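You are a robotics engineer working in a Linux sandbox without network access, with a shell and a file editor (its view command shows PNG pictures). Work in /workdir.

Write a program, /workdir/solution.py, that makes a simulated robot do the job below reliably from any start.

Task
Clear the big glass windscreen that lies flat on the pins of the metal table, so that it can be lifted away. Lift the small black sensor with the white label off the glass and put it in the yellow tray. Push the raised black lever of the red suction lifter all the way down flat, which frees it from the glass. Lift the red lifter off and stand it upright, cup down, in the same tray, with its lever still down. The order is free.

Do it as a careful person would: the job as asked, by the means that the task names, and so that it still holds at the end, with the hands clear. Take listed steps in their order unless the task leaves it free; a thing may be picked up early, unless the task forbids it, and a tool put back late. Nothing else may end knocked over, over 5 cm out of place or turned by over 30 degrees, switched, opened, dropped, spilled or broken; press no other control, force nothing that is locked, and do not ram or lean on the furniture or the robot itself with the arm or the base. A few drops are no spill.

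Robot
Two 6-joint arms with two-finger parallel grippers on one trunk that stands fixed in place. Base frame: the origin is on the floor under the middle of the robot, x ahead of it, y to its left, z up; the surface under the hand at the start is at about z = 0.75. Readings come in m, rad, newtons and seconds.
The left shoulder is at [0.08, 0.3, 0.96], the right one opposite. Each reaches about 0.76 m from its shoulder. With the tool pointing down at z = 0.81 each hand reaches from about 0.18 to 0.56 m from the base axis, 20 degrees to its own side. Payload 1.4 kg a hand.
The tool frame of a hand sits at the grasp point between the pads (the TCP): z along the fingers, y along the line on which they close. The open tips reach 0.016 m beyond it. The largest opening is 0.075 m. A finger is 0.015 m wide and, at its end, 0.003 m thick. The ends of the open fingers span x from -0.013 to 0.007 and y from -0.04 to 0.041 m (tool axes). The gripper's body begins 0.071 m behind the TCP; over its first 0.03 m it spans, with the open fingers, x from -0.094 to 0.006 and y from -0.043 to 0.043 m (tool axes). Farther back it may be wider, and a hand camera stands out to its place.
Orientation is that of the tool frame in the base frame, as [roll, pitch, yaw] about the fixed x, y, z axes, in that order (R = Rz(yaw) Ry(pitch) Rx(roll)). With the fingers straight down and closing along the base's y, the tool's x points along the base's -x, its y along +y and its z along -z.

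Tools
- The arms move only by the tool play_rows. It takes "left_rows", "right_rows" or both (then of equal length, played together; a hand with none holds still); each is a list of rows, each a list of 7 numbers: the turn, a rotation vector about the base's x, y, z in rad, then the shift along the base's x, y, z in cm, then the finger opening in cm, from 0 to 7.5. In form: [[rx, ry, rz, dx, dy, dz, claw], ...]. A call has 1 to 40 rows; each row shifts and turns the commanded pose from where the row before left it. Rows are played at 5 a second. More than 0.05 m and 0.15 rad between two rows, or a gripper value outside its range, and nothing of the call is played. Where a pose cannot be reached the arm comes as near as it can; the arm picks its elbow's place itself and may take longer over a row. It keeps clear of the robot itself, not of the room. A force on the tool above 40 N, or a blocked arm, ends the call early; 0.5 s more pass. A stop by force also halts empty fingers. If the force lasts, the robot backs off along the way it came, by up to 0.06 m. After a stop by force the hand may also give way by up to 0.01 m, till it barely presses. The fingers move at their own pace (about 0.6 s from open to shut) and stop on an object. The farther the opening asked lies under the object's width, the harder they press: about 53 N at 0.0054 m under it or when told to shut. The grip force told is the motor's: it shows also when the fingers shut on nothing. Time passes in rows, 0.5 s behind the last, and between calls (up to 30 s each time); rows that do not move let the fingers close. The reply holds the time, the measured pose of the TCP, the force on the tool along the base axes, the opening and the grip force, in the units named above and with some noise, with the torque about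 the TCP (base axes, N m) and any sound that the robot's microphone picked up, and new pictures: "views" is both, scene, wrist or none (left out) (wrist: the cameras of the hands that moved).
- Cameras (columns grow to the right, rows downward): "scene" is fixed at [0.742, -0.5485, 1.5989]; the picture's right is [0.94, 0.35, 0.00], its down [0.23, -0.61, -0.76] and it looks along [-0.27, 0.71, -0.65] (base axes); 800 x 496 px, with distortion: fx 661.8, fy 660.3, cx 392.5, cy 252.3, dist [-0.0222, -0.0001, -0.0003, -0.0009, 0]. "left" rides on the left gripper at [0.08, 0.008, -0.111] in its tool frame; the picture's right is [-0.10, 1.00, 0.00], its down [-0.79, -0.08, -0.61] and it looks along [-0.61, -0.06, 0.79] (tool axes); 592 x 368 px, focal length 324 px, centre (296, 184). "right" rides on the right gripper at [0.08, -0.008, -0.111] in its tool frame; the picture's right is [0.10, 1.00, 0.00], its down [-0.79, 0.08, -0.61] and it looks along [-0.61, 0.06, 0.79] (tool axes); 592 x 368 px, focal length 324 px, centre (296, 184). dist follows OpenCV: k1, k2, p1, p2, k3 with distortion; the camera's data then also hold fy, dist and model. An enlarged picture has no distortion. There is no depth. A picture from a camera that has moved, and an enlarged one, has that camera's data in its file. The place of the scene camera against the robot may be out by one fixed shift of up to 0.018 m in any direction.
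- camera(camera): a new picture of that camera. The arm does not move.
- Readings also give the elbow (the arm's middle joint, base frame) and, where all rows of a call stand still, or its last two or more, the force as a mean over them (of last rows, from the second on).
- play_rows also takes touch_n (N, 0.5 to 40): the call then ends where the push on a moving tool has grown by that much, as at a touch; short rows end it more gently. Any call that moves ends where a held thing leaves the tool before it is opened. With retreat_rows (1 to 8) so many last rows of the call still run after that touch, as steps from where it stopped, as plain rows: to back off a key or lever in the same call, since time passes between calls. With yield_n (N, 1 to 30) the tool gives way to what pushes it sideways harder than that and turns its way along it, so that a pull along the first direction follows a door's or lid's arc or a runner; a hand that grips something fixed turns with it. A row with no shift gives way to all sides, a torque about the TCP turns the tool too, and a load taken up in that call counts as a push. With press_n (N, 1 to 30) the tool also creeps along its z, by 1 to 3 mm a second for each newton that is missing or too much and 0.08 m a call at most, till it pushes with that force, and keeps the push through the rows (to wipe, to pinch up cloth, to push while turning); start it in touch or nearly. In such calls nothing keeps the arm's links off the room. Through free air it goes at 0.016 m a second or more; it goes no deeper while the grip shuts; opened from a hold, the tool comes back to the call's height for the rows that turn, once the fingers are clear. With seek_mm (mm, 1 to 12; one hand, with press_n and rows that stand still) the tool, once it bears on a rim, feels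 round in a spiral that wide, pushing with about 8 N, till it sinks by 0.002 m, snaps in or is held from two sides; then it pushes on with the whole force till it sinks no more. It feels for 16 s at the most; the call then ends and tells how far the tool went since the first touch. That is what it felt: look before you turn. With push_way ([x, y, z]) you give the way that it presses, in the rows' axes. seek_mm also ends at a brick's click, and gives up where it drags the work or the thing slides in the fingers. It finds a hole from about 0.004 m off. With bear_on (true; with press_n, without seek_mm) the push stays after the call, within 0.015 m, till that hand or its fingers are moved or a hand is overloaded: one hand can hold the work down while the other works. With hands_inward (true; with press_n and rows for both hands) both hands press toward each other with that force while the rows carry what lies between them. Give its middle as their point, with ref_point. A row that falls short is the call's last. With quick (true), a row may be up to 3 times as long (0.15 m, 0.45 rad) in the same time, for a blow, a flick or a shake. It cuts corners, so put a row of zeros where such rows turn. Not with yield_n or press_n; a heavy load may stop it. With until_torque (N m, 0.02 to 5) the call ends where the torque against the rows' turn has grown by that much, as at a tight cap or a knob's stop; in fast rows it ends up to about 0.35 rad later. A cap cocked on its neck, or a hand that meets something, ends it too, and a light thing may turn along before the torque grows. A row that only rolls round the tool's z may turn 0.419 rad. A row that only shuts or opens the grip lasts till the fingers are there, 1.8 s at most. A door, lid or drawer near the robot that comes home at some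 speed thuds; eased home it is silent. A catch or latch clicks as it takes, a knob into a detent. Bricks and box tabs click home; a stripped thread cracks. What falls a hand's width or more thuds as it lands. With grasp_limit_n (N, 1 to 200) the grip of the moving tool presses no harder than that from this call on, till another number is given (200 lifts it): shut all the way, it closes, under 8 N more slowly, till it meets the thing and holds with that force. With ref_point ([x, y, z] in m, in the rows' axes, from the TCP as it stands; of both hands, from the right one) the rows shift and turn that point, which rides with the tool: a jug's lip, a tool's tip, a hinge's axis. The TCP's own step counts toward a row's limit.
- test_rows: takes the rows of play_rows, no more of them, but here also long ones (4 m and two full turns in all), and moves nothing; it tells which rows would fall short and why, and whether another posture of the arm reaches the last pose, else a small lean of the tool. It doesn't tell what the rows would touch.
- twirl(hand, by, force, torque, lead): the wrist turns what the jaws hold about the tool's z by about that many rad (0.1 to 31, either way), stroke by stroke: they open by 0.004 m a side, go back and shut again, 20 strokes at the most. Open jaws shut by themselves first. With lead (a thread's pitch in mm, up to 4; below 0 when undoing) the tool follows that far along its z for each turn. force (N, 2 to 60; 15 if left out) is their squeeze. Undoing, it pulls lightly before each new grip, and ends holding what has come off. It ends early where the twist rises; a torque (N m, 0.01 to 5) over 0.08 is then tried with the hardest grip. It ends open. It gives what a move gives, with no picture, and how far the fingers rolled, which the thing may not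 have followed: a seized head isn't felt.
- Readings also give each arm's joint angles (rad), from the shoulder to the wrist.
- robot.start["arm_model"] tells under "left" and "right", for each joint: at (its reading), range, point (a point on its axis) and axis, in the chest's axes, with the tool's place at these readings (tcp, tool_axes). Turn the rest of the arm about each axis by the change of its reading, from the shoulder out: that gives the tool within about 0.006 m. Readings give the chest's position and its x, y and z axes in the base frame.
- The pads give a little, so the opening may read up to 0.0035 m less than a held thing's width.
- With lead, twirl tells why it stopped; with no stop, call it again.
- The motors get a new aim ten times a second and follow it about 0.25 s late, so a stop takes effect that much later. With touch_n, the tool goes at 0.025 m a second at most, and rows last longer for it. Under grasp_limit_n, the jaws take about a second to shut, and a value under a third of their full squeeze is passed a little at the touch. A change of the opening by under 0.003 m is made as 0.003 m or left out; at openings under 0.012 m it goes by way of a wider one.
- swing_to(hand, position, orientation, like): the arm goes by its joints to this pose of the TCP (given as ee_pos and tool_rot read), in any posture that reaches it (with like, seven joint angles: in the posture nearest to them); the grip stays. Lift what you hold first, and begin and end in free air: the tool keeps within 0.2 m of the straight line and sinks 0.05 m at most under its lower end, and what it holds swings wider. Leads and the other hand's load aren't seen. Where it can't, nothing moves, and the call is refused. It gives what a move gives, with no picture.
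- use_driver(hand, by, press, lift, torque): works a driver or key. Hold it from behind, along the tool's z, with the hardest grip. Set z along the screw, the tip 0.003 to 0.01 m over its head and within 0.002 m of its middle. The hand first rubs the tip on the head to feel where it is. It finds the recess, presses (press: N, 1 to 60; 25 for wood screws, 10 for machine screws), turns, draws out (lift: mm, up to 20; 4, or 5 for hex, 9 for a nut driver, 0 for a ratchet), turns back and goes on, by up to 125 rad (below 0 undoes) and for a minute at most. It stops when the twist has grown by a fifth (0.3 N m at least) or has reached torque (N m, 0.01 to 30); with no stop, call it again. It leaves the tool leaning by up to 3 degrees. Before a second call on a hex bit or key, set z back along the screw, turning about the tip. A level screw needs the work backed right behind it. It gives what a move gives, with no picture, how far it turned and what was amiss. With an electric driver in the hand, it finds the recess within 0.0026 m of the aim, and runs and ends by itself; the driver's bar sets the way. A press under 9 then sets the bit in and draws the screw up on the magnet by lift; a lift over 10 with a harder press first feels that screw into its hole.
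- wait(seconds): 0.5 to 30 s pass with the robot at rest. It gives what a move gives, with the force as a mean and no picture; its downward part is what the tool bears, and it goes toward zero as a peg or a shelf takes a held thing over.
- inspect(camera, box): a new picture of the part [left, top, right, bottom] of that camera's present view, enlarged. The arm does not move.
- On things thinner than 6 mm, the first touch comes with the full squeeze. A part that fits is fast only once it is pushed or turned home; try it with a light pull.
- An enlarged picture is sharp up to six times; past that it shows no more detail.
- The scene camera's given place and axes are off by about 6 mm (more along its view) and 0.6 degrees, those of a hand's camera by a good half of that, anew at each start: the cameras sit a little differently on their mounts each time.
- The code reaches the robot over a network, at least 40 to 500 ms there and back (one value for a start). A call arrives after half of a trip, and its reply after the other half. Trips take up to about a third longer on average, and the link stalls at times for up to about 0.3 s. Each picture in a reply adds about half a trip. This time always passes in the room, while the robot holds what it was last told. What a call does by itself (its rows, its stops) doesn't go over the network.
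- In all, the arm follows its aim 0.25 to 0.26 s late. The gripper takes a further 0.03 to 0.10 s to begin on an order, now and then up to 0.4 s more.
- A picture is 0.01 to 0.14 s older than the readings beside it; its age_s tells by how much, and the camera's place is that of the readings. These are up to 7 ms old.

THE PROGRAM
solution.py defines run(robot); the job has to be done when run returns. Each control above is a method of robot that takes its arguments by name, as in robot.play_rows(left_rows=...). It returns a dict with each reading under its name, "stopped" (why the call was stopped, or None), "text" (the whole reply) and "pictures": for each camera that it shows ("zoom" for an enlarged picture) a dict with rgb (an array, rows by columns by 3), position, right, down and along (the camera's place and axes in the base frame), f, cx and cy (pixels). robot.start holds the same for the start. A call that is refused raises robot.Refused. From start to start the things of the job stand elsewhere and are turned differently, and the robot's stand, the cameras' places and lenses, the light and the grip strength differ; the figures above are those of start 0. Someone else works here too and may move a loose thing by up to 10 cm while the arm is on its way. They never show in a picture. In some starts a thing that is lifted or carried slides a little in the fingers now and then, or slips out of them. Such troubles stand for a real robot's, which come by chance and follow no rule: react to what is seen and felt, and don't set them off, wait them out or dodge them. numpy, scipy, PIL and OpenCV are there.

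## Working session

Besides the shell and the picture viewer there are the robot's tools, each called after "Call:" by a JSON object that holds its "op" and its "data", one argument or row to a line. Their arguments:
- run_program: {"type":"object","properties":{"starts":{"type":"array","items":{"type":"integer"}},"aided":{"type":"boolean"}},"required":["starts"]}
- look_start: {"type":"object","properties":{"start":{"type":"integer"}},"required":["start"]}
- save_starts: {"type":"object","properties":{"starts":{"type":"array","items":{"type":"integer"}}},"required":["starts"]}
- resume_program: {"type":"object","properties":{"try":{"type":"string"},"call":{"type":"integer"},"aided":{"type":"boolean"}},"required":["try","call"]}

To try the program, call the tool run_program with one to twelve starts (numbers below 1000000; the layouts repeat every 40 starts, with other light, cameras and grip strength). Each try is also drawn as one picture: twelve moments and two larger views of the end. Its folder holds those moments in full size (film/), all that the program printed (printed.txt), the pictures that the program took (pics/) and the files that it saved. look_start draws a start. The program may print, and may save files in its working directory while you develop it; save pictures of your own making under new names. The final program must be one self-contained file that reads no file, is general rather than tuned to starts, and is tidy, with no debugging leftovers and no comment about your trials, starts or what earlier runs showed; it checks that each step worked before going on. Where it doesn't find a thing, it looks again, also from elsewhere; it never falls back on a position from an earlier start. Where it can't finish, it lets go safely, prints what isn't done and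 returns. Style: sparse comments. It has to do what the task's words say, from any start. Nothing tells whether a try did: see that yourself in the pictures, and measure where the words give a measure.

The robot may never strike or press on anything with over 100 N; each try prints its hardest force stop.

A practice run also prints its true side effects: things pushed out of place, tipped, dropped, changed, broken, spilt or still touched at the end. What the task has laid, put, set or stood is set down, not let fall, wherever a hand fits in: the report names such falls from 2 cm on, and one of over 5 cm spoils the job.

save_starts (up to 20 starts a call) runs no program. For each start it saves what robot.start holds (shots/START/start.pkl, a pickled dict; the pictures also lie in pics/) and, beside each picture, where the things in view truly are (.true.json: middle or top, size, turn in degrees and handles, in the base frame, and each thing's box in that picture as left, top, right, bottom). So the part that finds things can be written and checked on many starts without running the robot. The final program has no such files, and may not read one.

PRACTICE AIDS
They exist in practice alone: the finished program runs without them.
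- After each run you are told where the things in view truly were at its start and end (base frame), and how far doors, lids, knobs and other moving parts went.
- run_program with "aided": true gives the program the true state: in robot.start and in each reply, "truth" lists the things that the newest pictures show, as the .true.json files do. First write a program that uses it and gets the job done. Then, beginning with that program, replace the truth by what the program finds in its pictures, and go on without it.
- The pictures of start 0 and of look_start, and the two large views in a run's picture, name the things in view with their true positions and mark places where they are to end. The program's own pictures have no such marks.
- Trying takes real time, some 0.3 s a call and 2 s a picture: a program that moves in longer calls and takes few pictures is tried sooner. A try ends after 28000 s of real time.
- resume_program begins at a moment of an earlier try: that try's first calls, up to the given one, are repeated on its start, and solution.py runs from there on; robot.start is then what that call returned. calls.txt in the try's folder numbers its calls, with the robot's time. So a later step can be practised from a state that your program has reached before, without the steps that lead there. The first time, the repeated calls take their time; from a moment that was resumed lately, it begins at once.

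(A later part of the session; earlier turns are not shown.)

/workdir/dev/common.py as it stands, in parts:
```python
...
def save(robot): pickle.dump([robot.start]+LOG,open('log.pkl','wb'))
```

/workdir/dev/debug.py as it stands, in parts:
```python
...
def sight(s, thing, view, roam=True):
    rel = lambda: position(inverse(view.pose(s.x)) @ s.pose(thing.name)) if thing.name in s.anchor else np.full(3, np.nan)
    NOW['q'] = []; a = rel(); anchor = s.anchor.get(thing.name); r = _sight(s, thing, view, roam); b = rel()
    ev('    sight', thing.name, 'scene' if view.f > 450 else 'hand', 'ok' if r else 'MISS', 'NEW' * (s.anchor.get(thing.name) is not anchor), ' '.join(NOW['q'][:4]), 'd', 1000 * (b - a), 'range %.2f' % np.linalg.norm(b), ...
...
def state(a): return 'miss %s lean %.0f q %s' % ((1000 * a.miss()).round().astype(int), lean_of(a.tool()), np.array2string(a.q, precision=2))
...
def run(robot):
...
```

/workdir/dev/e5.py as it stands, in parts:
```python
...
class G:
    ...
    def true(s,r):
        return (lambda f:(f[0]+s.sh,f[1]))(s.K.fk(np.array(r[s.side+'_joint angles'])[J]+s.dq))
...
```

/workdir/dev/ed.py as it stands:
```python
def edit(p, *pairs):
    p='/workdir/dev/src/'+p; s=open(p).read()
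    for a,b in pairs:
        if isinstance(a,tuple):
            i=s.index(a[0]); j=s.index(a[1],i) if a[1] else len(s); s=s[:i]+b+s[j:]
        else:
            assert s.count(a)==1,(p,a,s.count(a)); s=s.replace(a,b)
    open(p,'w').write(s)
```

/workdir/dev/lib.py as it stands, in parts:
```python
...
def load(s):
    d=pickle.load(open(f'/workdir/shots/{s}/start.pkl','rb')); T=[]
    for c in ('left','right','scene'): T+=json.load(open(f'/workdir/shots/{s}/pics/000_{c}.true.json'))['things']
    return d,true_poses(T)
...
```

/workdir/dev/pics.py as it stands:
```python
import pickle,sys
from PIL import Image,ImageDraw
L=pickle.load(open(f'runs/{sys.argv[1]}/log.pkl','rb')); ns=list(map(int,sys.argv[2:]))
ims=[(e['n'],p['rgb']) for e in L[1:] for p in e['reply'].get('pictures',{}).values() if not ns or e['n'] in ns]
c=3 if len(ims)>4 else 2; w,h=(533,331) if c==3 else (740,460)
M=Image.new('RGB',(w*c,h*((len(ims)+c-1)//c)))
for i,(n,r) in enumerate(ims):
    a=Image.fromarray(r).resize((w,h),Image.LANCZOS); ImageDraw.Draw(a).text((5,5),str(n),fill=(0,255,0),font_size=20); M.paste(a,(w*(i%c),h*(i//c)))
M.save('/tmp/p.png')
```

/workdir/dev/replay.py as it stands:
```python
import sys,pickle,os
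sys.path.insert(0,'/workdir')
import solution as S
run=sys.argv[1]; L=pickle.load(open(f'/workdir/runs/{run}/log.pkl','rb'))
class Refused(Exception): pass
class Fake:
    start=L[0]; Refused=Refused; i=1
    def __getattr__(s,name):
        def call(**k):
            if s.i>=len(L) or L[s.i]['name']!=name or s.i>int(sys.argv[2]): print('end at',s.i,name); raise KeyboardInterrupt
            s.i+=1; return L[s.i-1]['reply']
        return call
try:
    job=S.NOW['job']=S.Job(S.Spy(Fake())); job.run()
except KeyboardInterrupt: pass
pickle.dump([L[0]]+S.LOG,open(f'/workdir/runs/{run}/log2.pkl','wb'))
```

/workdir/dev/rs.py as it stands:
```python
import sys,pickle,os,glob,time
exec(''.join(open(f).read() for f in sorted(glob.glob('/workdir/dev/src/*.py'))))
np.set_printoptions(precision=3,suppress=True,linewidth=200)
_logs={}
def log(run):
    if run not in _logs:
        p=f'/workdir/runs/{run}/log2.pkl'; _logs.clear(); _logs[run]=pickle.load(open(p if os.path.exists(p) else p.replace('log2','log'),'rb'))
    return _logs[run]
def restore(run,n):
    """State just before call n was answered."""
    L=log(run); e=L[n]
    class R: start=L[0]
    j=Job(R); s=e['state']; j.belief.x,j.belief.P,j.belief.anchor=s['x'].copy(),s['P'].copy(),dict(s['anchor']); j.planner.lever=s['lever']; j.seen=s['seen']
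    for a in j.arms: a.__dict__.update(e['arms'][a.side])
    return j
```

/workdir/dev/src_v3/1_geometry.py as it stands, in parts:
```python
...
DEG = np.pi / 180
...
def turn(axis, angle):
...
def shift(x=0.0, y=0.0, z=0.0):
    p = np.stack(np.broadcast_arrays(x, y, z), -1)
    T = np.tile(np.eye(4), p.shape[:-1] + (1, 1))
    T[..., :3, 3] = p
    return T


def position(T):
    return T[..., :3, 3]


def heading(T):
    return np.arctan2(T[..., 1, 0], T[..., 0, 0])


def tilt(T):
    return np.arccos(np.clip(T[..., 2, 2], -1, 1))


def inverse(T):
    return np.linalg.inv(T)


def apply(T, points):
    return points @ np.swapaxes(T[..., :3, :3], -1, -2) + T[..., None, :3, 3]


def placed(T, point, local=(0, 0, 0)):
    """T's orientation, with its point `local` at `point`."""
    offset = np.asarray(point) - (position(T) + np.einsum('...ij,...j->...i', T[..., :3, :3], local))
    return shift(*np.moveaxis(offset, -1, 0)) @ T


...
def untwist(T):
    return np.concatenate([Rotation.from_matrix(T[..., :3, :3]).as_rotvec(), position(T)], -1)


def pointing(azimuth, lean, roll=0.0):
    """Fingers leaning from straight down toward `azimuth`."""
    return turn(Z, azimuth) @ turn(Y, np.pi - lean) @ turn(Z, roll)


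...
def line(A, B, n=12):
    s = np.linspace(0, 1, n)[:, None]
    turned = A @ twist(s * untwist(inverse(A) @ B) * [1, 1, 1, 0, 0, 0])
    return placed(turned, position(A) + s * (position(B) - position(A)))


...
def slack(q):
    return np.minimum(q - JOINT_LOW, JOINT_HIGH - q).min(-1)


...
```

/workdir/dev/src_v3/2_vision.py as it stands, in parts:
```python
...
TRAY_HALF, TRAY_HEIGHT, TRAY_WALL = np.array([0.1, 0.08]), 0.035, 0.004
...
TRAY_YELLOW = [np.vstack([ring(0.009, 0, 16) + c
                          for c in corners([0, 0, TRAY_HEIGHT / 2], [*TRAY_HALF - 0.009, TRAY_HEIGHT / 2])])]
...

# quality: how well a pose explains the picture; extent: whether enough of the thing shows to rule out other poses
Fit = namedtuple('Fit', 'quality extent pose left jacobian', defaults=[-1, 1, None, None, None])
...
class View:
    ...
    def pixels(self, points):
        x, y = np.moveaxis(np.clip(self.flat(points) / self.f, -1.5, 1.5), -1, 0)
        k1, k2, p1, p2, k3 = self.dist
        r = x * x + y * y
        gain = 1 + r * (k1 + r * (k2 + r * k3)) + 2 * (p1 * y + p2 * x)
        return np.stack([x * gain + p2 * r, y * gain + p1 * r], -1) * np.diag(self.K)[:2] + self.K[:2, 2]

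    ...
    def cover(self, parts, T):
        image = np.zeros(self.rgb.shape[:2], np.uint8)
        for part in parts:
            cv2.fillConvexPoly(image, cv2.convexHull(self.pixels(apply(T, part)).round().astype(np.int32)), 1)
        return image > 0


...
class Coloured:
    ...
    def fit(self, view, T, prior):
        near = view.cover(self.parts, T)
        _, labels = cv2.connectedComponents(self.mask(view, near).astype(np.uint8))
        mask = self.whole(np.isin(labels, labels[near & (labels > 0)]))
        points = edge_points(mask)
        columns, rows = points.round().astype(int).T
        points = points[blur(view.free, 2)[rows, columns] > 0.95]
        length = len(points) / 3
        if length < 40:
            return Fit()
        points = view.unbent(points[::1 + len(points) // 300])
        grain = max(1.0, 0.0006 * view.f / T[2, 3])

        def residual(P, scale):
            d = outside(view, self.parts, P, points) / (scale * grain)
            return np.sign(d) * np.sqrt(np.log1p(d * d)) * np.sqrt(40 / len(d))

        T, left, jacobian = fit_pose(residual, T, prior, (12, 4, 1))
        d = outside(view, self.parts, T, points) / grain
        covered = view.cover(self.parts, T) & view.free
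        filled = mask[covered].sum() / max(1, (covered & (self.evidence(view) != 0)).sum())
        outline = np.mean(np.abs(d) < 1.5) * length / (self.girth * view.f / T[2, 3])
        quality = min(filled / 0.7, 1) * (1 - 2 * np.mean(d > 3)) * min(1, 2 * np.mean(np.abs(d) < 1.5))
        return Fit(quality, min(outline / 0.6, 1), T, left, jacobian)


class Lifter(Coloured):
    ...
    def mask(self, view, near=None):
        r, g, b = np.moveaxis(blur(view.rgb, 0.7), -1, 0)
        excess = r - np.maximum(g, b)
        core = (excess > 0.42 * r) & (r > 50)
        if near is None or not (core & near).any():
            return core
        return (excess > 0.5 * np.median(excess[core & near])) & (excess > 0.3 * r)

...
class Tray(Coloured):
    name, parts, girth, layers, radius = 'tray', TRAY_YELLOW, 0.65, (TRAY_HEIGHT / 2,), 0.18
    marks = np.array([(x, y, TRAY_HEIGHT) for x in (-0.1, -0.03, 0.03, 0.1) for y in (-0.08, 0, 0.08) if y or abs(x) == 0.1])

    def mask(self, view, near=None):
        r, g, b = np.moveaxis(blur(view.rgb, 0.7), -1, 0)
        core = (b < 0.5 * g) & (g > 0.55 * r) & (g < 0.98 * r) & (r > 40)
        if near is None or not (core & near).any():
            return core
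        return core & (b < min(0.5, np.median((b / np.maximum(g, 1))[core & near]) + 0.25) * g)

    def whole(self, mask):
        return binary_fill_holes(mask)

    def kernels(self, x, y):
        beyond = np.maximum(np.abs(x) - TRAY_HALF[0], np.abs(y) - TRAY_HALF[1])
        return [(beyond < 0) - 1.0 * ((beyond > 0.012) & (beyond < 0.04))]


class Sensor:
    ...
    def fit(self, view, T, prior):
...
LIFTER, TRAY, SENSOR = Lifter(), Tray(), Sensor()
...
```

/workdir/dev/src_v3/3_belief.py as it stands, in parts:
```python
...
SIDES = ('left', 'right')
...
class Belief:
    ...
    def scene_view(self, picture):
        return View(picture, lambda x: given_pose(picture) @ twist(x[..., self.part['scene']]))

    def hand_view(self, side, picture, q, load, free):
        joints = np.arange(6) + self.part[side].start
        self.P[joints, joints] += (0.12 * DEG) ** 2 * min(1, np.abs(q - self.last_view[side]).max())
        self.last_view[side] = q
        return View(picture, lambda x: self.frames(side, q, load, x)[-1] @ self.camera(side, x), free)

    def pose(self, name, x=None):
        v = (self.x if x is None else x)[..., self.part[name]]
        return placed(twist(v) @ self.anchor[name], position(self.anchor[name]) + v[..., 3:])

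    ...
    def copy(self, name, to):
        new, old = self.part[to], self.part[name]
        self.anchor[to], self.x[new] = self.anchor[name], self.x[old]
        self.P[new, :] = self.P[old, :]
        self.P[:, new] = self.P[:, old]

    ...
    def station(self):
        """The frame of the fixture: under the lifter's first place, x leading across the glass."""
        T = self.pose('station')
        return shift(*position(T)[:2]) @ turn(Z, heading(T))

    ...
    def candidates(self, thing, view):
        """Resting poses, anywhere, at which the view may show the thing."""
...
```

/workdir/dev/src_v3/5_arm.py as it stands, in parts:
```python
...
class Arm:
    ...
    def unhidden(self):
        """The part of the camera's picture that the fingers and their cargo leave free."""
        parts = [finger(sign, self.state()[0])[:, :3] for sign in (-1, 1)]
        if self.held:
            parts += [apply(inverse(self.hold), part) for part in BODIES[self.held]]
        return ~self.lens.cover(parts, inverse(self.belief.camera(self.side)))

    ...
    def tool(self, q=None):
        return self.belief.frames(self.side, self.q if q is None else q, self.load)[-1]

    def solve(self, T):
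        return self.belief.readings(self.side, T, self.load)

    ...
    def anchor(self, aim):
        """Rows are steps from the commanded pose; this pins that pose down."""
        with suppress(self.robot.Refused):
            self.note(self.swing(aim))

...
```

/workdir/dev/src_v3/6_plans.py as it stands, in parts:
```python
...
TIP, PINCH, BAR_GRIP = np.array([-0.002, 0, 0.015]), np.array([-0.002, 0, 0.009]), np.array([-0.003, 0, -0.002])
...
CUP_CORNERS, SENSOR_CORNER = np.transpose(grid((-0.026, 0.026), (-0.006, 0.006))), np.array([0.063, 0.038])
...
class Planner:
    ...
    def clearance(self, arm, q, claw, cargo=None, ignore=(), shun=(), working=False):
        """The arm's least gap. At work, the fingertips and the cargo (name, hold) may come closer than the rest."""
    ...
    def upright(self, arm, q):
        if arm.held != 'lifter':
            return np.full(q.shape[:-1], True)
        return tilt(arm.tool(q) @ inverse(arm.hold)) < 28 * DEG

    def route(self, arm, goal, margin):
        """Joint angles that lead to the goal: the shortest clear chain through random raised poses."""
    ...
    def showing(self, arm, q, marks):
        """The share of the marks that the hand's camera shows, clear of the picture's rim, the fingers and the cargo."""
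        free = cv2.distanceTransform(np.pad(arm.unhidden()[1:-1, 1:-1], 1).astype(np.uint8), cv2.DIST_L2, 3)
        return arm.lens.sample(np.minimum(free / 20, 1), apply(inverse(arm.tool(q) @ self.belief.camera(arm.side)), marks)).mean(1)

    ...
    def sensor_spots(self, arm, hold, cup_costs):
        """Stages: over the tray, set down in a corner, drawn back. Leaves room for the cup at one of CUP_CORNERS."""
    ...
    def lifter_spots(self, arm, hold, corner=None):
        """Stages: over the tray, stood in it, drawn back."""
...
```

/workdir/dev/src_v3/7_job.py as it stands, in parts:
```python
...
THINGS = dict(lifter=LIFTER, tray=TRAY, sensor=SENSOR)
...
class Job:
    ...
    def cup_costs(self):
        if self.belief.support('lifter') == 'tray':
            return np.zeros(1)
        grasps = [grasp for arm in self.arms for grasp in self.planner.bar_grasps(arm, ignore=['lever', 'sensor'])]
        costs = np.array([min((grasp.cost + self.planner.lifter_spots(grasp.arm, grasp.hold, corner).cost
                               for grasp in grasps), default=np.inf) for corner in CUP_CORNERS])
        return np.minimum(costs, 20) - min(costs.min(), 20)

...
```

```bash
cd /workdir && export OMP_NUM_THREADS=1; cat > /tmp/a.py <<'E'
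exec(open('dev/rs.py').read())
for d in (12,52,92,132):
    s=pickle.load(open(f'shots/{d}/start.pkl','rb'))
    print(d,[(int(np.median(s['pictures'][c]['rgb'][270:300,120:150])),int(s['pictures'][c]['rgb'].mean())) for c in SIDES])
j=restore('028_start15',104); a=j.arms[0]; p=j.planner
plan=p.lifter_spots(a,a.hold); q=a.solve(plan.stages)
print(plan.cost,position(plan.stages),q,a.goal,sep='\n')
print('gaps',p.clearance(a,np.vstack([a.goal,q]),*a.state()), 'tilt',tilt(plan.stages@inverse(a.hold))/DEG, position(plan.stages@inverse(a.hold)))
for h in (0.03,0.06,0.09,0.12,0.15,0.18,0.21,0.25):
  o=[]
  for b in (0,0.02,0.04,0.06):
    qq=a.solve(shift(-b,0,h)@plan.stages[0]); o.append('%.3f/%.2f'%(p.clearance(a,qq[None],*a.state())[0],slack(qq)))
  print(h,o,qq)
E
python3 /tmp/a.py
```

```text
12 [(56, 141), (140, 214)]
52 [(37, 107), (43, 111)]
92 [(43, 121), (50, 115)]
132 [(38, 107), (43, 117)]
1.2962962962962938
[[0.511 0.17  0.903]
 [0.511 0.17  0.848]
 [0.474 0.182 0.869]]
[[-0.427  0.312  2.157 -0.467 -0.117  1.44 ]
 [-0.427  0.533  2.18  -0.711 -0.117  1.44 ]
 [-0.444  0.356  2.344 -0.697 -0.132  1.432]]
[-0.35   0.522  1.119  0.208 -0.214  1.322]
gaps [0.045 0.027 0.005 0.007] tilt [8.662 8.662 8.662] [[0.497 0.172 0.819]
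 [0.497 0.172 0.764]
 [0.459 0.184 0.785]]
0.03 ['0.048/0.43', '0.060/0.44', '0.060/0.46', '0.058/0.43'] [-0.52   0.027  2.335 -0.353 -0.2    1.395]
0.06 ['0.049/0.43', '0.069/0.44', '0.088/0.46', '0.088/0.48'] [-0.52  -0.078  2.276 -0.19  -0.2    1.395]
0.09 ['0.045/0.43', '0.059/0.44', '0.075/0.46', '0.093/0.48'] [-0.52  -0.157  2.203 -0.036 -0.2    1.395]
0.12 ['0.026/0.43', '0.045/0.44', '0.065/0.46', '0.085/0.48'] [-0.52  -0.215  2.117  0.106 -0.2    1.395]
0.15 ['0.025/0.43', '0.045/0.44', '0.065/0.46', '0.085/0.48'] [-0.52  -0.252  2.021  0.24  -0.2    1.395]
0.18 ['0.043/0.43', '0.057/0.44', '0.074/0.46', '0.092/0.48'] [-0.52  -0.272  1.915  0.365 -0.2    1.395]
0.21 ['0.069/0.43', '0.079/0.44', '0.092/0.46', '0.101/0.48'] [-0.52  -0.276  1.799  0.486 -0.2    1.395]
0.25 ['0.104/0.43', '0.106/0.44', '0.110/0.46', '0.117/0.48'] [-0.52  -0.26   1.628  0.641 -0.2    1.395]
```

```bash
cd /workdir && export OMP_NUM_THREADS=1; cat > /tmp/a.py <<'E'
exec(open('dev/rs.py').read())
j=restore('028_start15',104); a=j.arms[0]; p=j.planner
plan=p.lifter_spots(a,a.hold); q=a.solve(plan.stages)
print(j.belief.station(), j.belief.pose('lifter'))
T=plan.stages[0]
path=a.solve(np.vstack([line(a.tool(a.goal),shift(-0.04,0,0.22)@T,8),line(shift(-0.04,0,0.22)@T,T,8)]))
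print(p.clearance(a,path,*a.state()), p.upright(a,path))
t=time.time()
try: print(p.route(a,q[0],0.035).shape)
except Setback as e: print(e)
print(time.time()-t)
E
python3 /tmp/a.py
```

```text
[[ 1.    -0.009  0.     0.67 ]
 [ 0.009  1.     0.     0.154]
 [ 0.     0.     1.     0.   ]
 [ 0.     0.     0.     1.   ]] [[ 1.    -0.009  0.005  0.67 ]
 [ 0.009  0.996  0.092  0.154]
 [-0.006 -0.092  0.996  0.958]
 [ 0.     0.     0.     1.   ]]
[0.045 0.049 0.052 0.056 0.06  0.065 0.078 0.096 0.096 0.074 0.055 0.047 0.054 0.061 0.053 0.027] [ True  True  True  True  True  True  True  True  True  True  True  True  True  True  True  True]
the left arm finds no clear way
14.668386459350586
```

```bash
cd /workdir && export OMP_NUM_THREADS=1; cat > /tmp/a.py <<'E'
exec(open('dev/rs.py').read())
j=restore('028_start17',12); p=j.planner
t=time.time(); cc=j.cup_costs(); print(cc,time.time()-t)
tr=j.belief.pose('tray'); print(apply(tr,np.c_[CUP_CORNERS,np.zeros(4)]))
for a in j.arms:
  for face in (0,1):
    for lean in (0,20,38,55,70):
        hold=turn(Z,face*np.pi/2)@placed(pointing(0,lean*DEG),(0,0,0.0105+0.004*np.sin(lean*DEG)),PINCH)
        t=time.time(); o=[]
        for c in (0,cc):
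            pl=p.sensor_spots(a,hold,c); o+=['%.1f'%pl.cost, pl.arm and position(inverse(tr)@pl.stages[1]@inverse(hold))[:2]]
        print(a.side,face,lean,*o,'%.2f'%(time.time()-t))
E
python3 /tmp/a.py; python3 dev/pics.py 028_start17 8 196
```

```text
[18.505 18.505 18.505  0.   ] 1.6681342124938965
[[ 0.184 -0.24   0.749]
 [ 0.19  -0.229  0.75 ]
 [ 0.23  -0.265  0.749]
 [ 0.236 -0.254  0.749]]
left 0 0 inf None inf None 0.08
left 0 20 inf None inf None 0.16
left 0 38 inf None inf None 0.30
left 0 55 3.2 [0.055 0.037] 21.7 [0.055 0.037] 0.49
left 0 70 inf None inf None 0.66
left 1 0 inf None inf None 0.08
left 1 20 inf None inf None 0.16
left 1 38 1.7 [0.058 0.034] 20.2 [0.058 0.034] 0.22
left 1 55 1.5 [0.058 0.033] 20.0 [0.058 0.033] 0.28
left 1 70 1.7 [0.058 0.032] 20.2 [0.058 0.032] 0.37
right 0 0 1.1 [ 0.067 -0.026] 19.6 [ 0.067 -0.026] 0.34
right 0 20 1.4 [ 0.064 -0.026] 19.9 [ 0.064 -0.026] 0.34
right 0 38 3.1 [0.06  0.033] 21.6 [0.06  0.033] 0.60
right 0 55 inf None inf None 0.41
right 0 70 inf None inf None 0.24
right 1 0 1.4 [0.058 0.034] 19.9 [0.058 0.034] 0.42
right 1 20 1.7 [ 0.054 -0.03 ] 20.2 [ 0.054 -0.03 ] 0.36
right 1 38 1.8 [0.053 0.031] 20.3 [0.053 0.031] 0.28
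right 1 55 2.3 [0.053 0.031] 20.8 [0.053 0.031] 0.27
right 1 70 2.5 [0.057 0.026] 21.0 [0.057 0.026] 0.20
```

```bash
cd /workdir && export OMP_NUM_THREADS=1; cat > /tmp/a.py <<'E'
exec(open('dev/rs.py').read())
from PIL import Image,ImageDraw
import itertools
ims=[]
for n,cam in ((8,'right'),(21,'scene')):
    j=restore('028_start17',n+1); L=log('028_start17'); pic=L[n]['reply']['pictures'][cam]; b=j.belief
    if cam=='scene': v=b.scene_view(pic)
    else: v=b.hand_view(cam,pic,L[n]['arms'][cam]['q'],0,True)
    C=inverse(v.pose(b.x)); k=2
    im=Image.fromarray(np.asarray(pic['rgb'])).resize((v.rgb.shape[1]*k,v.rgb.shape[0]*k),Image.LANCZOS).point(lambda p:255*(p/255)**0.6); d=ImageDraw.Draw(im)
    for (x,z),c in zip(((0.17,0.79),(0.17,0.85),(0.15,0.85),(-0.1,0.85)),('red','lime','cyan','lime')):
        P=np.array([(x,y,z) for y in np.linspace(-0.43,0.1,54)]); Q=apply(C,P); Q=Q[Q[:,2]>0.05]
        for u,w in v.pixels(Q): d.ellipse([k*u-1,k*w-1,k*u+2,k*w+2],fill=c)
    ims.append(im if cam!='scene' else im.crop((700,300,1600,992)))
M=Image.new('RGB',(1184+900,736)); M.paste(ims[0],(0,0)); M.paste(ims[1],(1184,0)); M.resize((1563,552)).save('/tmp/p.png')
import json
for d in sorted(glob.glob('shots/*'),key=lambda d:int(os.path.basename(d)))[:39]:
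    t=[x for f in glob.glob(d+'/pics/*.true.json') for x in (lambda J: J if isinstance(J,list) else J.get('things',J))(json.load(open(f))) if x['name']=='kit tray' and 'centre' in x]
    if t and t[0]['centre'][0]<0.3: print(d,t[0]['centre'],t[0]['yaw'])
E
python3 /tmp/a.py
```

```text
shots/6 [0.296, 0.306, 0.767] 21.0
shots/17 [0.217, -0.251, 0.767] 152.0
shots/20 [0.298, -0.07, 0.767] -109.0
shots/24 [0.267, -0.19, 0.767] -145.0
shots/31 [0.286, -0.042, 0.767] -90.0
```

View /tmp/p.png

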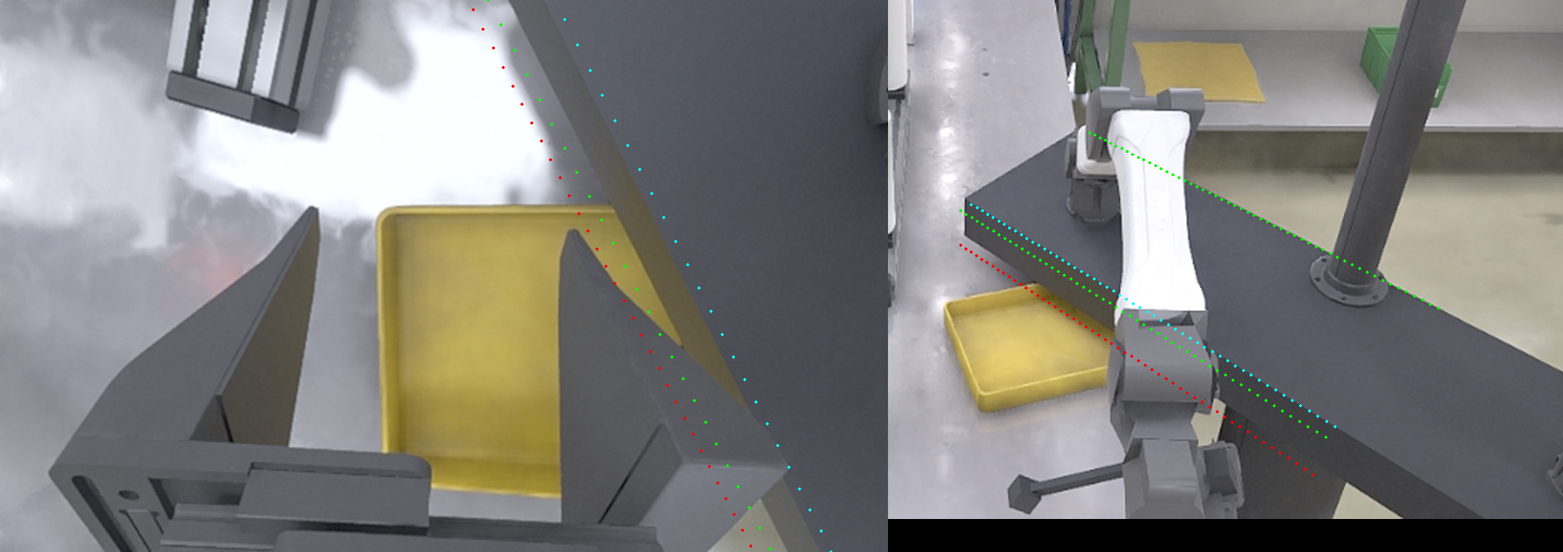

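```bash
cd /workdir && export OMP_NUM_THREADS=1; cp solution.py dev/sol_v3.py; (for s in 2 4 11 14; do timeout 200 python3 dev/replay.py 028_start$s 999 | tail -1; done) & (for s in 18 19 20 21; do timeout 200 python3 dev/replay.py 028_start$s 999 | tail -1; done); wait
cat > /tmp/a.py <<'E'
exec(open('dev/rs.py').read())
from PIL import Image
def expose(rgb,g):
    x=np.asarray(rgb)/255.; x=np.where(x<0.04045,x/12.92,((x+0.055)/1.055)**2.4)*g; x=np.clip(x,0,1)
    return (255*np.where(x<0.0031308,12.92*x,1.055*x**(1/2.4)-0.055)).round().astype(np.uint8)
L=log('028_start12')
ims=[L[57]['reply']['pictures']['right']['rgb'],expose(L[84]['reply']['pictures']['left']['rgb'],6),expose(L[84]['reply']['pictures']['left']['rgb'],10),L[59]['reply']['pictures']['right']['rgb'],expose(L[87]['reply']['pictures']['left']['rgb'],6),expose(L[87]['reply']['pictures']['left']['rgb'],10)]
Image.fromarray(np.vstack([np.hstack(ims[:3]),np.hstack(ims[3:])])).resize((1420,589)).save('/tmp/p.png')
r=L[22]['reply']['pictures']['right']['rgb']
for y in range(10,150,14): print([tuple(int(v) for v in r[y,x]) for x in range(150,340,24)])
E
python3 /tmp/a.py
```

```text
Done.
Done.
Done.
Done.
Done.
Done.
Done.
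Done.
[(123, 62, 59), (252, 161, 97), (255, 203, 134), (254, 165, 89), (250, 168, 99), (255, 181, 122), (237, 201, 206), (247, 121, 73)]
[(99, 55, 53), (253, 168, 99), (254, 229, 171), (252, 159, 83), (252, 131, 70), (255, 199, 142), (255, 255, 255), (255, 255, 255)]
[(106, 90, 88), (255, 201, 127), (255, 255, 222), (255, 160, 93), (250, 84, 42), (144, 75, 62), (253, 254, 253), (241, 128, 103)]
[(133, 116, 110), (255, 210, 143), (253, 253, 228), (255, 181, 126), (104, 65, 62), (144, 80, 70), (139, 84, 73), (173, 156, 153)]
[(101, 54, 51), (255, 197, 135), (254, 239, 185), (255, 219, 175), (129, 105, 103), (143, 81, 71), (134, 80, 71), (255, 179, 131)]
[(58, 53, 51), (253, 179, 119), (251, 202, 140), (255, 194, 150), (254, 192, 139), (138, 82, 70), (132, 107, 101), (252, 213, 156)]
[(52, 51, 53), (170, 162, 161), (255, 174, 109), (255, 140, 104), (252, 250, 252), (255, 255, 255), (134, 117, 117), (255, 254, 223)]
[(53, 51, 54), (52, 51, 52), (255, 255, 255), (255, 156, 96), (252, 252, 253), (255, 255, 255), (255, 163, 113), (228, 230, 238)]
[(50, 49, 51), (254, 254, 253), (255, 255, 255), (255, 250, 249), (247, 121, 79), (255, 255, 244), (248, 199, 153), (255, 255, 255)]
[(50, 49, 50), (255, 252, 254), (253, 253, 253), (255, 255, 255), (233, 159, 125), (255, 142, 91), (255, 254, 241), (255, 255, 255)]
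```

View /tmp/p.png

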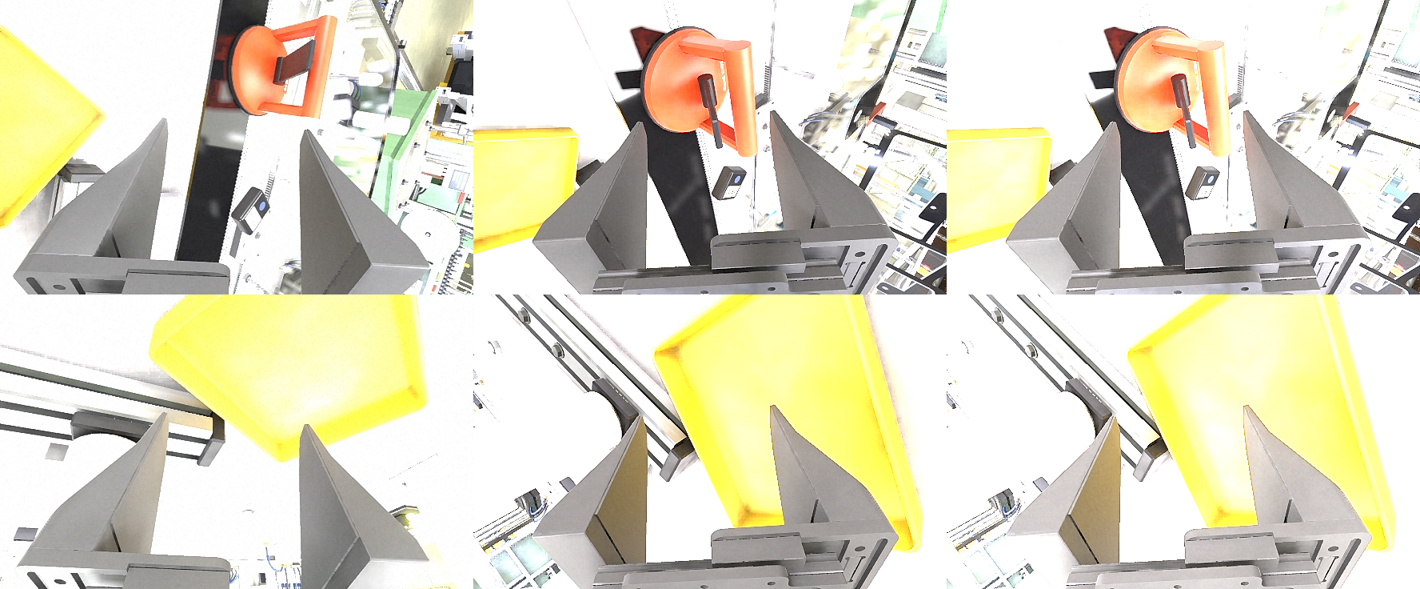

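```bash
cd /workdir && export OMP_NUM_THREADS=1; cat >> dev/rs.py <<'E'
def expose(rgb,g):
    if g==1: return np.asarray(rgb)
    x=np.asarray(rgb)/255.; x=np.where(x<0.04045,x/12.92,((x+0.055)/1.055)**2.4)*g; x=np.clip(x,0,1)
    return (255*np.where(x<0.0031308,12.92*x,1.055*x**(1/2.4)-0.055)).round().astype(np.uint8)
def view_of(j,run,n,g=1):
    (cam,pic),=log(run)[n]['reply']['pictures'].items(); pic={**pic,'rgb':expose(pic['rgb'],g)}
    if cam=='scene': return j.belief.scene_view(pic),None
    a=j.arms[SIDES.index(cam)]; return j.belief.hand_view(cam,pic,a.q,a.load,a.unhidden()),a
E
cat > dev/vt.py <<'E'
exec(open('dev/rs.py').read())
from multiprocessing import Pool
G=[float(g) for g in sys.argv[1].split(',')]; names=sys.argv[2].split(',')
def one(run):
    out=[]
    for e in log(run)[1:]:
        if e['name']!='camera': continue
        j=restore(run,e['n']); b=j.belief
        for th in (THINGS[k] for k in names):
            v,a=view_of(j,run,e['n'])
            if th.name not in b.anchor or th.name in [x.held for x in j.arms]: continue
            if a and j.planner.showing(a,a.q[None],apply(b.pose(th.name),th.marks))[0]<0.5: continue
            f=b.fit(th,v,b.pose(th.name)); row=[]
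            for g in G:
                h=b.fit(th,view_of(j,run,e['n'],g)[0],b.pose(th.name))
                row.append((h.quality,h.extent,1000*np.linalg.norm(position(h.pose)-position(f.pose)) if h.pose is not None and f.pose is not None else np.nan))
            out.append((run,e['n'],th.name,f.quality,f.extent,row))
    return out
R=sum(Pool(2).map(one,['028_start%d'%s for s in (2,4,11,14,18,19,20,21)]),[])
for k in names:
    r=[x for x in R if x[2]==k]; ok=[x for x in r if x[3]>0.55 and x[4]>0.2]; print(k,len(ok),'of',len(r),'median q %.2f'%np.median([x[3] for x in ok]))
    for i,g in enumerate(G):
        A=np.array([x[5][i] for x in ok]); good=(A[:,0]>0.55)&(A[:,1]>0.2)
        print('  gain',g,'ok',good.sum(),'q10 %.2f'%np.percentile(A[:,0],10),'err med %.1f p90 %.1f max %.1f'%tuple(np.nanpercentile(A[good,2],[50,90,100])),[(x[0][9:],x[1]) for x,y in zip(ok,good) if not y][:8])
E
time python3 dev/vt.py 0.3,3,8 lifter,tray,sensor
```

```text
lifter 70 of 75 median q 1.00
  gain 0.3 ok 70 q10 0.95 err med 0.1 p90 0.6 max 3.3 []
  gain 3.0 ok 68 q10 0.71 err med 0.8 p90 2.9 max 9.9 [('11', 15), ('21', 115)]
  gain 8.0 ok 39 q10 0.22 err med 3.1 p90 9.2 max 26.6 [('2', 7), ('2', 51), ('2', 55), ('2', 58), ('2', 67), ('2', 70), ('2', 132), ('4', 109)]
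tray 38 of 43 median q 1.00
  gain 0.3 ok 37 q10 0.77 err med 0.6 p90 2.1 max 16.5 [('18', 39)]
  gain 3.0 ok 31 q10 0.24 err med 1.1 p90 3.1 max 6.0 [('14', 9), ('14', 124), ('19', 57), ('19', 144), ('20', 10), ('21', 9), ('21', 38)]
  gain 8.0 ok 1 q10 0.03 err med 3.2 p90 3.2 max 3.2 [('2', 9), ('2', 53), ('2', 102), ('2', 135), ('4', 8), ('4', 111), ('11', 10), ('11', 15)]
sensor 63 of 83 median q 1.04
  gain 0.3 ok 63 q10 0.90 err med 0.2 p90 0.8 max 1.2 []
  gain 3.0 ok 60 q10 0.75 err med 0.5 p90 2.3 max 4.1 [('14', 43), ('19', 8), ('20', 13)]
  gain 8.0 ok 41 q10 -0.03 err med 0.9 p90 2.3 max 10.9 [('2', 15), ('2', 25), ('2', 28), ('4', 13), ('11', 12), ('14', 26), ('14', 40), ('14', 43)]
real	0m41.241s
user	1m18.038s
sys	0m1.819s
```

```bash
cd /workdir && export OMP_NUM_THREADS=1; cat > /tmp/a.py <<'E'
exec(open('dev/rs.py').read())
from PIL import Image
ims=[]
for n in (5,8,24,30,112):
    j=restore('028_start8',n); b=j.belief; v,a=view_of(j,'028_start8',n); im=v.rgb.copy(); m=TRAY.mask(v); im[m]=im[m]//2+np.array([0,0,127],np.uint8)
    for T in b.candidates(TRAY,v):
        f=b.fit(TRAY,v,T); print(n,position(T),heading(T)/DEG,f[:2])
        for P,c in ((inverse(v.pose(b.x))@T,(0,255,0)),(f.pose,(255,0,0))):
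            if P is not None: cv2.drawContours(im,cv2.findContours(v.cover(TRAY.parts,P).astype(np.uint8),0,1)[0],-1,c,1)
    im[~v.free]//=2
    ims.append(cv2.resize(im,(520,323)))
ims.append(ims[0]*0)
Image.fromarray(np.vstack([np.hstack(ims[:3]),np.hstack(ims[3:])])).save('/tmp/p.png')
E
python3 /tmp/a.py
```

```text
5 [0.338 0.064 0.75 ] 90.0 (np.float64(0.2719126583582243), np.float64(0.5368449956298313))
5 [ 0.338 -0.052  0.75 ] -90.0 (np.float64(0.2690034644385572), np.float64(0.5310710391306377))
8 [ 0.398 -0.04   0.75 ] -9.999999999999988 (np.float64(0.06481393227216405), np.float64(0.20653966992738904))
24 [ 0.394 -0.044  0.75 ] -20.000000000000004 (np.float64(0.1010973858086757), np.float64(0.5844456092897403))
30 [0.402 0.044 0.75 ] 0.0 (np.float64(1.0), np.float64(0.7264610541260457))
```

View /tmp/p.png

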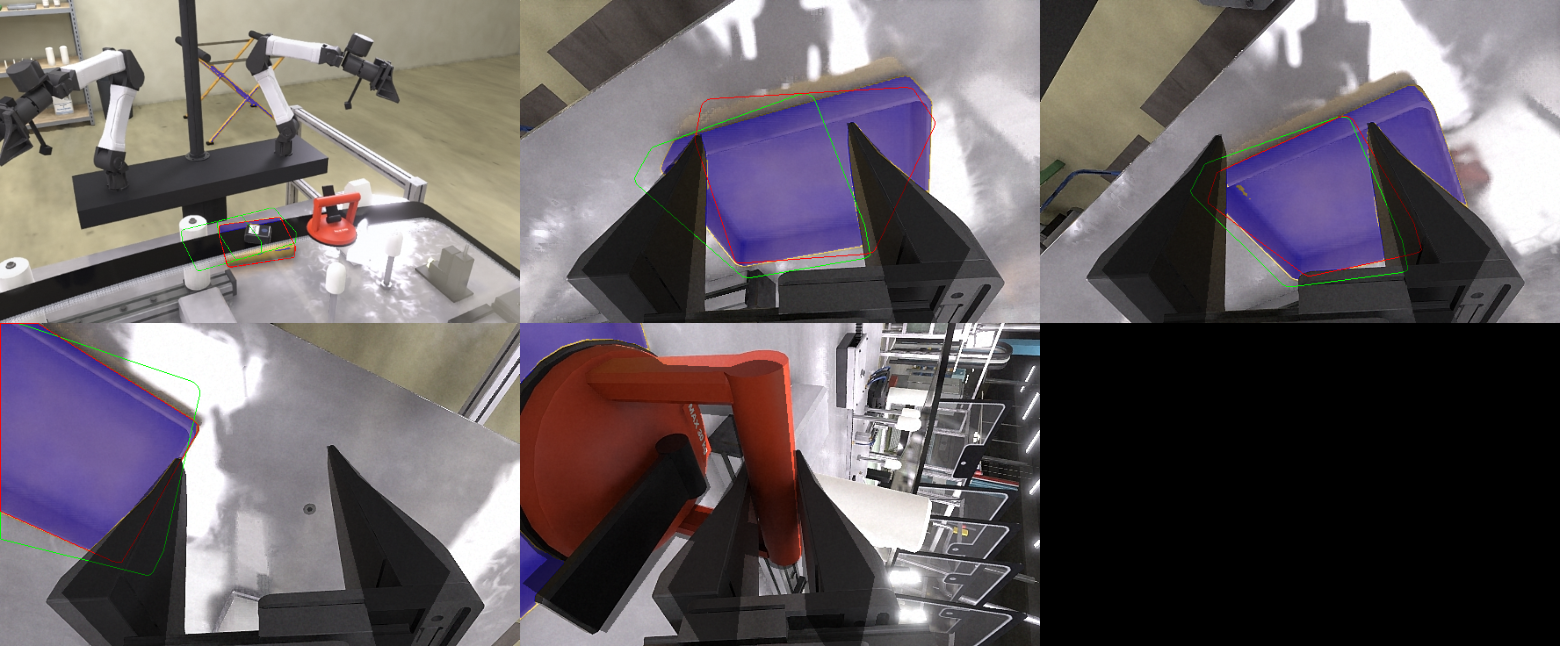

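```bash
cd /workdir && export OMP_NUM_THREADS=1; cat > dev/vs.py <<'E'
exec(open('dev/rs.py').read())
from multiprocessing import Pool
g=float(sys.argv[1]); th=THINGS[sys.argv[2]]
def one(run):
    out=[]; L=log(run); last=restore(run,len(L)-1).belief
    for e in L[1:]:
        if e['name']!='camera' or 'scene' in e['reply']['pictures']: continue
        j=restore(run,e['n']); b=j.belief; true=(b if th.name in b.anchor and e['n']>50 else restore(run,min(60,len(L)-1)).belief if th is TRAY else b).pose(th.name)
        v,a=view_of(j,run,e['n'],g)
        sh=j.planner.showing(a,a.q[None],apply(true,th.marks))[0]
        if sh<0.1 or a.held: continue
        x0=Job(j.robot).belief
        for s in SIDES:
            k=b.part[s]; b.x[k]=x0.x[k]; b.P[k,:]=b.P[:,k]=0; b.P[k,k]=x0.P[k,k]
        b.anchor.pop(th.name,None); t=time.time()
        ok=b.sight(th,v); d=untwist(inverse(true)@b.pose(th.name)) if ok else np.zeros(6)
        yaw=abs((d[2]/DEG+90)%180-90); out.append((run[9:],e['n'],round(sh,2),ok,int(yaw),int(1000*np.linalg.norm(d[3:])),time.time()-t))
    return out
R=sum(Pool(2).map(one,['028_start%d'%s for s in (8,2,4,11,14,18,19,20,21)]),[])
for lo,hi in((0.1,0.4),(0.4,0.7),(0.7,1.1)):
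    r=[x for x in R if lo<=x[2]<hi]; print(lo,len(r),'ok',sum(x[3] for x in r),'wrong',[x[:6] for x in r if x[3] and (x[4]>10 or x[5]>45)],'miss',[x[:2] for x in r if not x[3] and lo>0.3])
print('t',np.mean([x[6] for x in R]))
E
python3 dev/vs.py 1 tray
python3 - <<'E'
exec(open('dev/ed.py').read())
edit('2_vision.py',
("""        core = (excess > 0.42 * r) & (r > 50)
        if near is None or not (core & near).any():
            return core
""","""        bleached = (r > 215) & (excess > 35) & (excess > 0.5 * (g - b))
        core = (excess > 0.42 * r) & (r > 50) | bleached & (r > CLIPPED)
        if near is None or not (core & near).any():
            return core
        if np.median(r[core & near]) > CLIPPED:
            return bleached
"""),
("""        core = (b < 0.5 * g) & (g > 0.55 * r) & (g < 0.98 * r) & (r > 40)
        if near is None or not (core & near).any():
            return core
""","""        bleached = (r > 215) & (g > 0.75 * r) & (b < 0.72 * g)
        core = (b < 0.5 * g) & (g > 0.55 * r) & (g < 0.98 * r) & (r > 40) | bleached & (g > CLIPPED)
        if near is None or not (core & near).any():
            return core
        if np.median(r[core & near]) > CLIPPED:
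            return bleached
"""),
("# quality: how well","CLIPPED = 243\n\n# quality: how well"),
("""    name, parts, girth, layers, radius = 'tray', TRAY_YELLOW, 0.65, (TRAY_HEIGHT / 2,), 0.18
""","""    name, parts, girth, layers, radius = 'tray', TRAY_YELLOW, 0.65, (0.008, TRAY_HEIGHT), 0.16
    lookalikes = [np.eye(4), turn(Z, np.pi / 2)]
"""),
("""        return [(beyond < 0) - 1.0 * ((beyond > 0.012) & (beyond < 0.04))]""",
"""        return [(beyond < 0) - 0.3 * ((beyond > 0.02) & (beyond < 0.04))] * 2"""),
("prior, (12, 4, 1))","prior, (25, 8, 3, 1))"),
)
E
python3 dev/vs.py 1 tray; python3 dev/vs.py 8 tray;  python3 dev/vt.py 0.3,3,8 lifter,tray
```

```text
0.1 14 ok 0 wrong [] miss []
0.4 17 ok 5 wrong [('8', 30, np.float32(0.46), True, 85, 20)] miss [('8', 16), ('8', 27), ('8', 59), ('4', 35), ('4', 109), ('11', 44), ('14', 7), ('14', 60), ('14', 152), ('18', 39), ('20', 48), ('20', 144)]
0.7 18 ok 14 wrong [] miss [('8', 8), ('8', 24), ('2', 53), ('14', 67)]
t 0.10685324182315749
0.1 14 ok 1 wrong [] miss []
0.4 17 ok 5 wrong [('8', 30, np.float32(0.46), True, 85, 20)] miss [('8', 16), ('8', 27), ('8', 59), ('4', 35), ('4', 109), ('11', 44), ('14', 7), ('14', 60), ('14', 152), ('18', 39), ('20', 48), ('20', 144)]
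0.7 18 ok 17 wrong [] miss [('2', 53)]
t 0.21963053820084552
0.1 14 ok 0 wrong [] miss []
0.4 17 ok 4 wrong [('8', 30, np.float32(0.46), True, 85, 24)] miss [('8', 16), ('8', 27), ('8', 59), ('4', 35), ('4', 109), ('11', 44), ('14', 7), ('14', 60), ('14', 152), ('18', 39), ('19', 67), ('20', 48), ('20', 144)]
0.7 18 ok 16 wrong [] miss [('2', 53), ('18', 174)]
t 0.20894801373384436
lifter 72 of 75 median q 1.00
  gain 0.3 ok 72 q10 0.95 err med 0.1 p90 0.5 max 3.3 []
  gain 3.0 ok 68 q10 0.70 err med 1.0 p90 3.8 max 12.4 [('11', 15), ('14', 7), ('20', 144), ('21', 115)]
  gain 8.0 ok 52 q10 0.34 err med 2.1 p90 6.1 max 23.7 [('2', 7), ('2', 55), ('2', 70), ('2', 132), ('2', 135), ('4', 109), ('11', 15), ('14', 65)]
tray 37 of 43 median q 1.00
  gain 0.3 ok 37 q10 0.82 err med 0.6 p90 2.2 max 16.5 []
  gain 3.0 ok 30 q10 0.49 err med 0.9 p90 2.8 max 5.3 [('11', 10), ('14', 9), ('14', 124), ('18', 43), ('19', 57), ('19', 73), ('21', 38)]
  gain 8.0 ok 32 q10 0.52 err med 1.9 p90 5.0 max 14.1 [('2', 135), ('14', 124), ('20', 117), ('20', 144), ('20', 146)]
```

```bash
cd /workdir && export OMP_NUM_THREADS=1; cat > /tmp/a.py <<'E'
exec(open('dev/rs.py').read())
from PIL import Image
ims=[]
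def show(run,n,th,g,draw=True):
    j=restore(run,n); b=j.belief; v,a=view_of(j,run,n,g); im=v.rgb.copy()
    f=max([b.fit(th,v,T) for T in [b.pose(th.name),*(b.candidates(th,v) if g==1 else [])]],key=merit); print(run[9:],n,'%.2f/%.2f'%f[:2],end=' | ')
    if not draw or f.pose is None: return
    near=v.cover(th.parts,f.pose); m=th.mask(v,near); im[m]=im[m]//2+np.array([0,0,127],np.uint8)
    r,c=np.nonzero(near); h=max(np.ptp(r),np.ptp(c))//2+20; cy,cx=(r.max()+r.min())//2,(c.max()+c.min())//2
    im=cv2.resize(cv2.getRectSubPix(im,(2*h,2*h),(float(cx),float(cy))),(300,300)); nn=cv2.resize(cv2.getRectSubPix(near.astype(np.uint8)*255,(2*h,2*h),(float(cx),float(cy))),(300,300))
    cv2.drawContours(im,cv2.findContours((nn>127).astype(np.uint8),1,1)[0],-1,(0,255,0),1); ims.append(im)
for n in (8,11,15,22,26,29,36,40,44,51,54,57): show('028_start12',n,LIFTER,1,n in (8,22,40))
for n in (59,62,65,71,74,77): show('028_start12',n,TRAY,1,n in (59,77))
for s,n in [('2', 7), ('2', 55), ('2', 70), ('2', 132), ('14', 65)]: show('028_start'+s,n,LIFTER,8)
Image.fromarray(np.vstack([np.hstack(ims[:5]),np.hstack(ims[5:])])).save('/tmp/p.png')
E
python3 /tmp/a.py
```

```text
12 8 0.81/0.94 | 12 11 0.26/0.86 | 12 15 0.27/0.83 | 12 22 0.41/0.80 | 12 26 0.25/0.84 | 12 29 0.28/0.84 | 12 36 0.44/0.71 | 12 40 1.00/1.00 | 12 44 0.40/1.00 | 12 51 0.97/1.00 | 12 54 0.98/1.00 | 12 57 1.00/1.00 | 12 59 0.05/0.19 | 12 62 0.09/0.48 | 12 65 1.00/1.00 | 12 71 1.00/1.00 | 12 74 1.00/1.00 | 12 77 1.00/1.00 | 2 7 0.38/0.88 | 2 55 0.44/0.89 | 2 70 0.51/0.71 | 2 132 0.34/0.80 | 14 65 0.45/1.00 | 
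```

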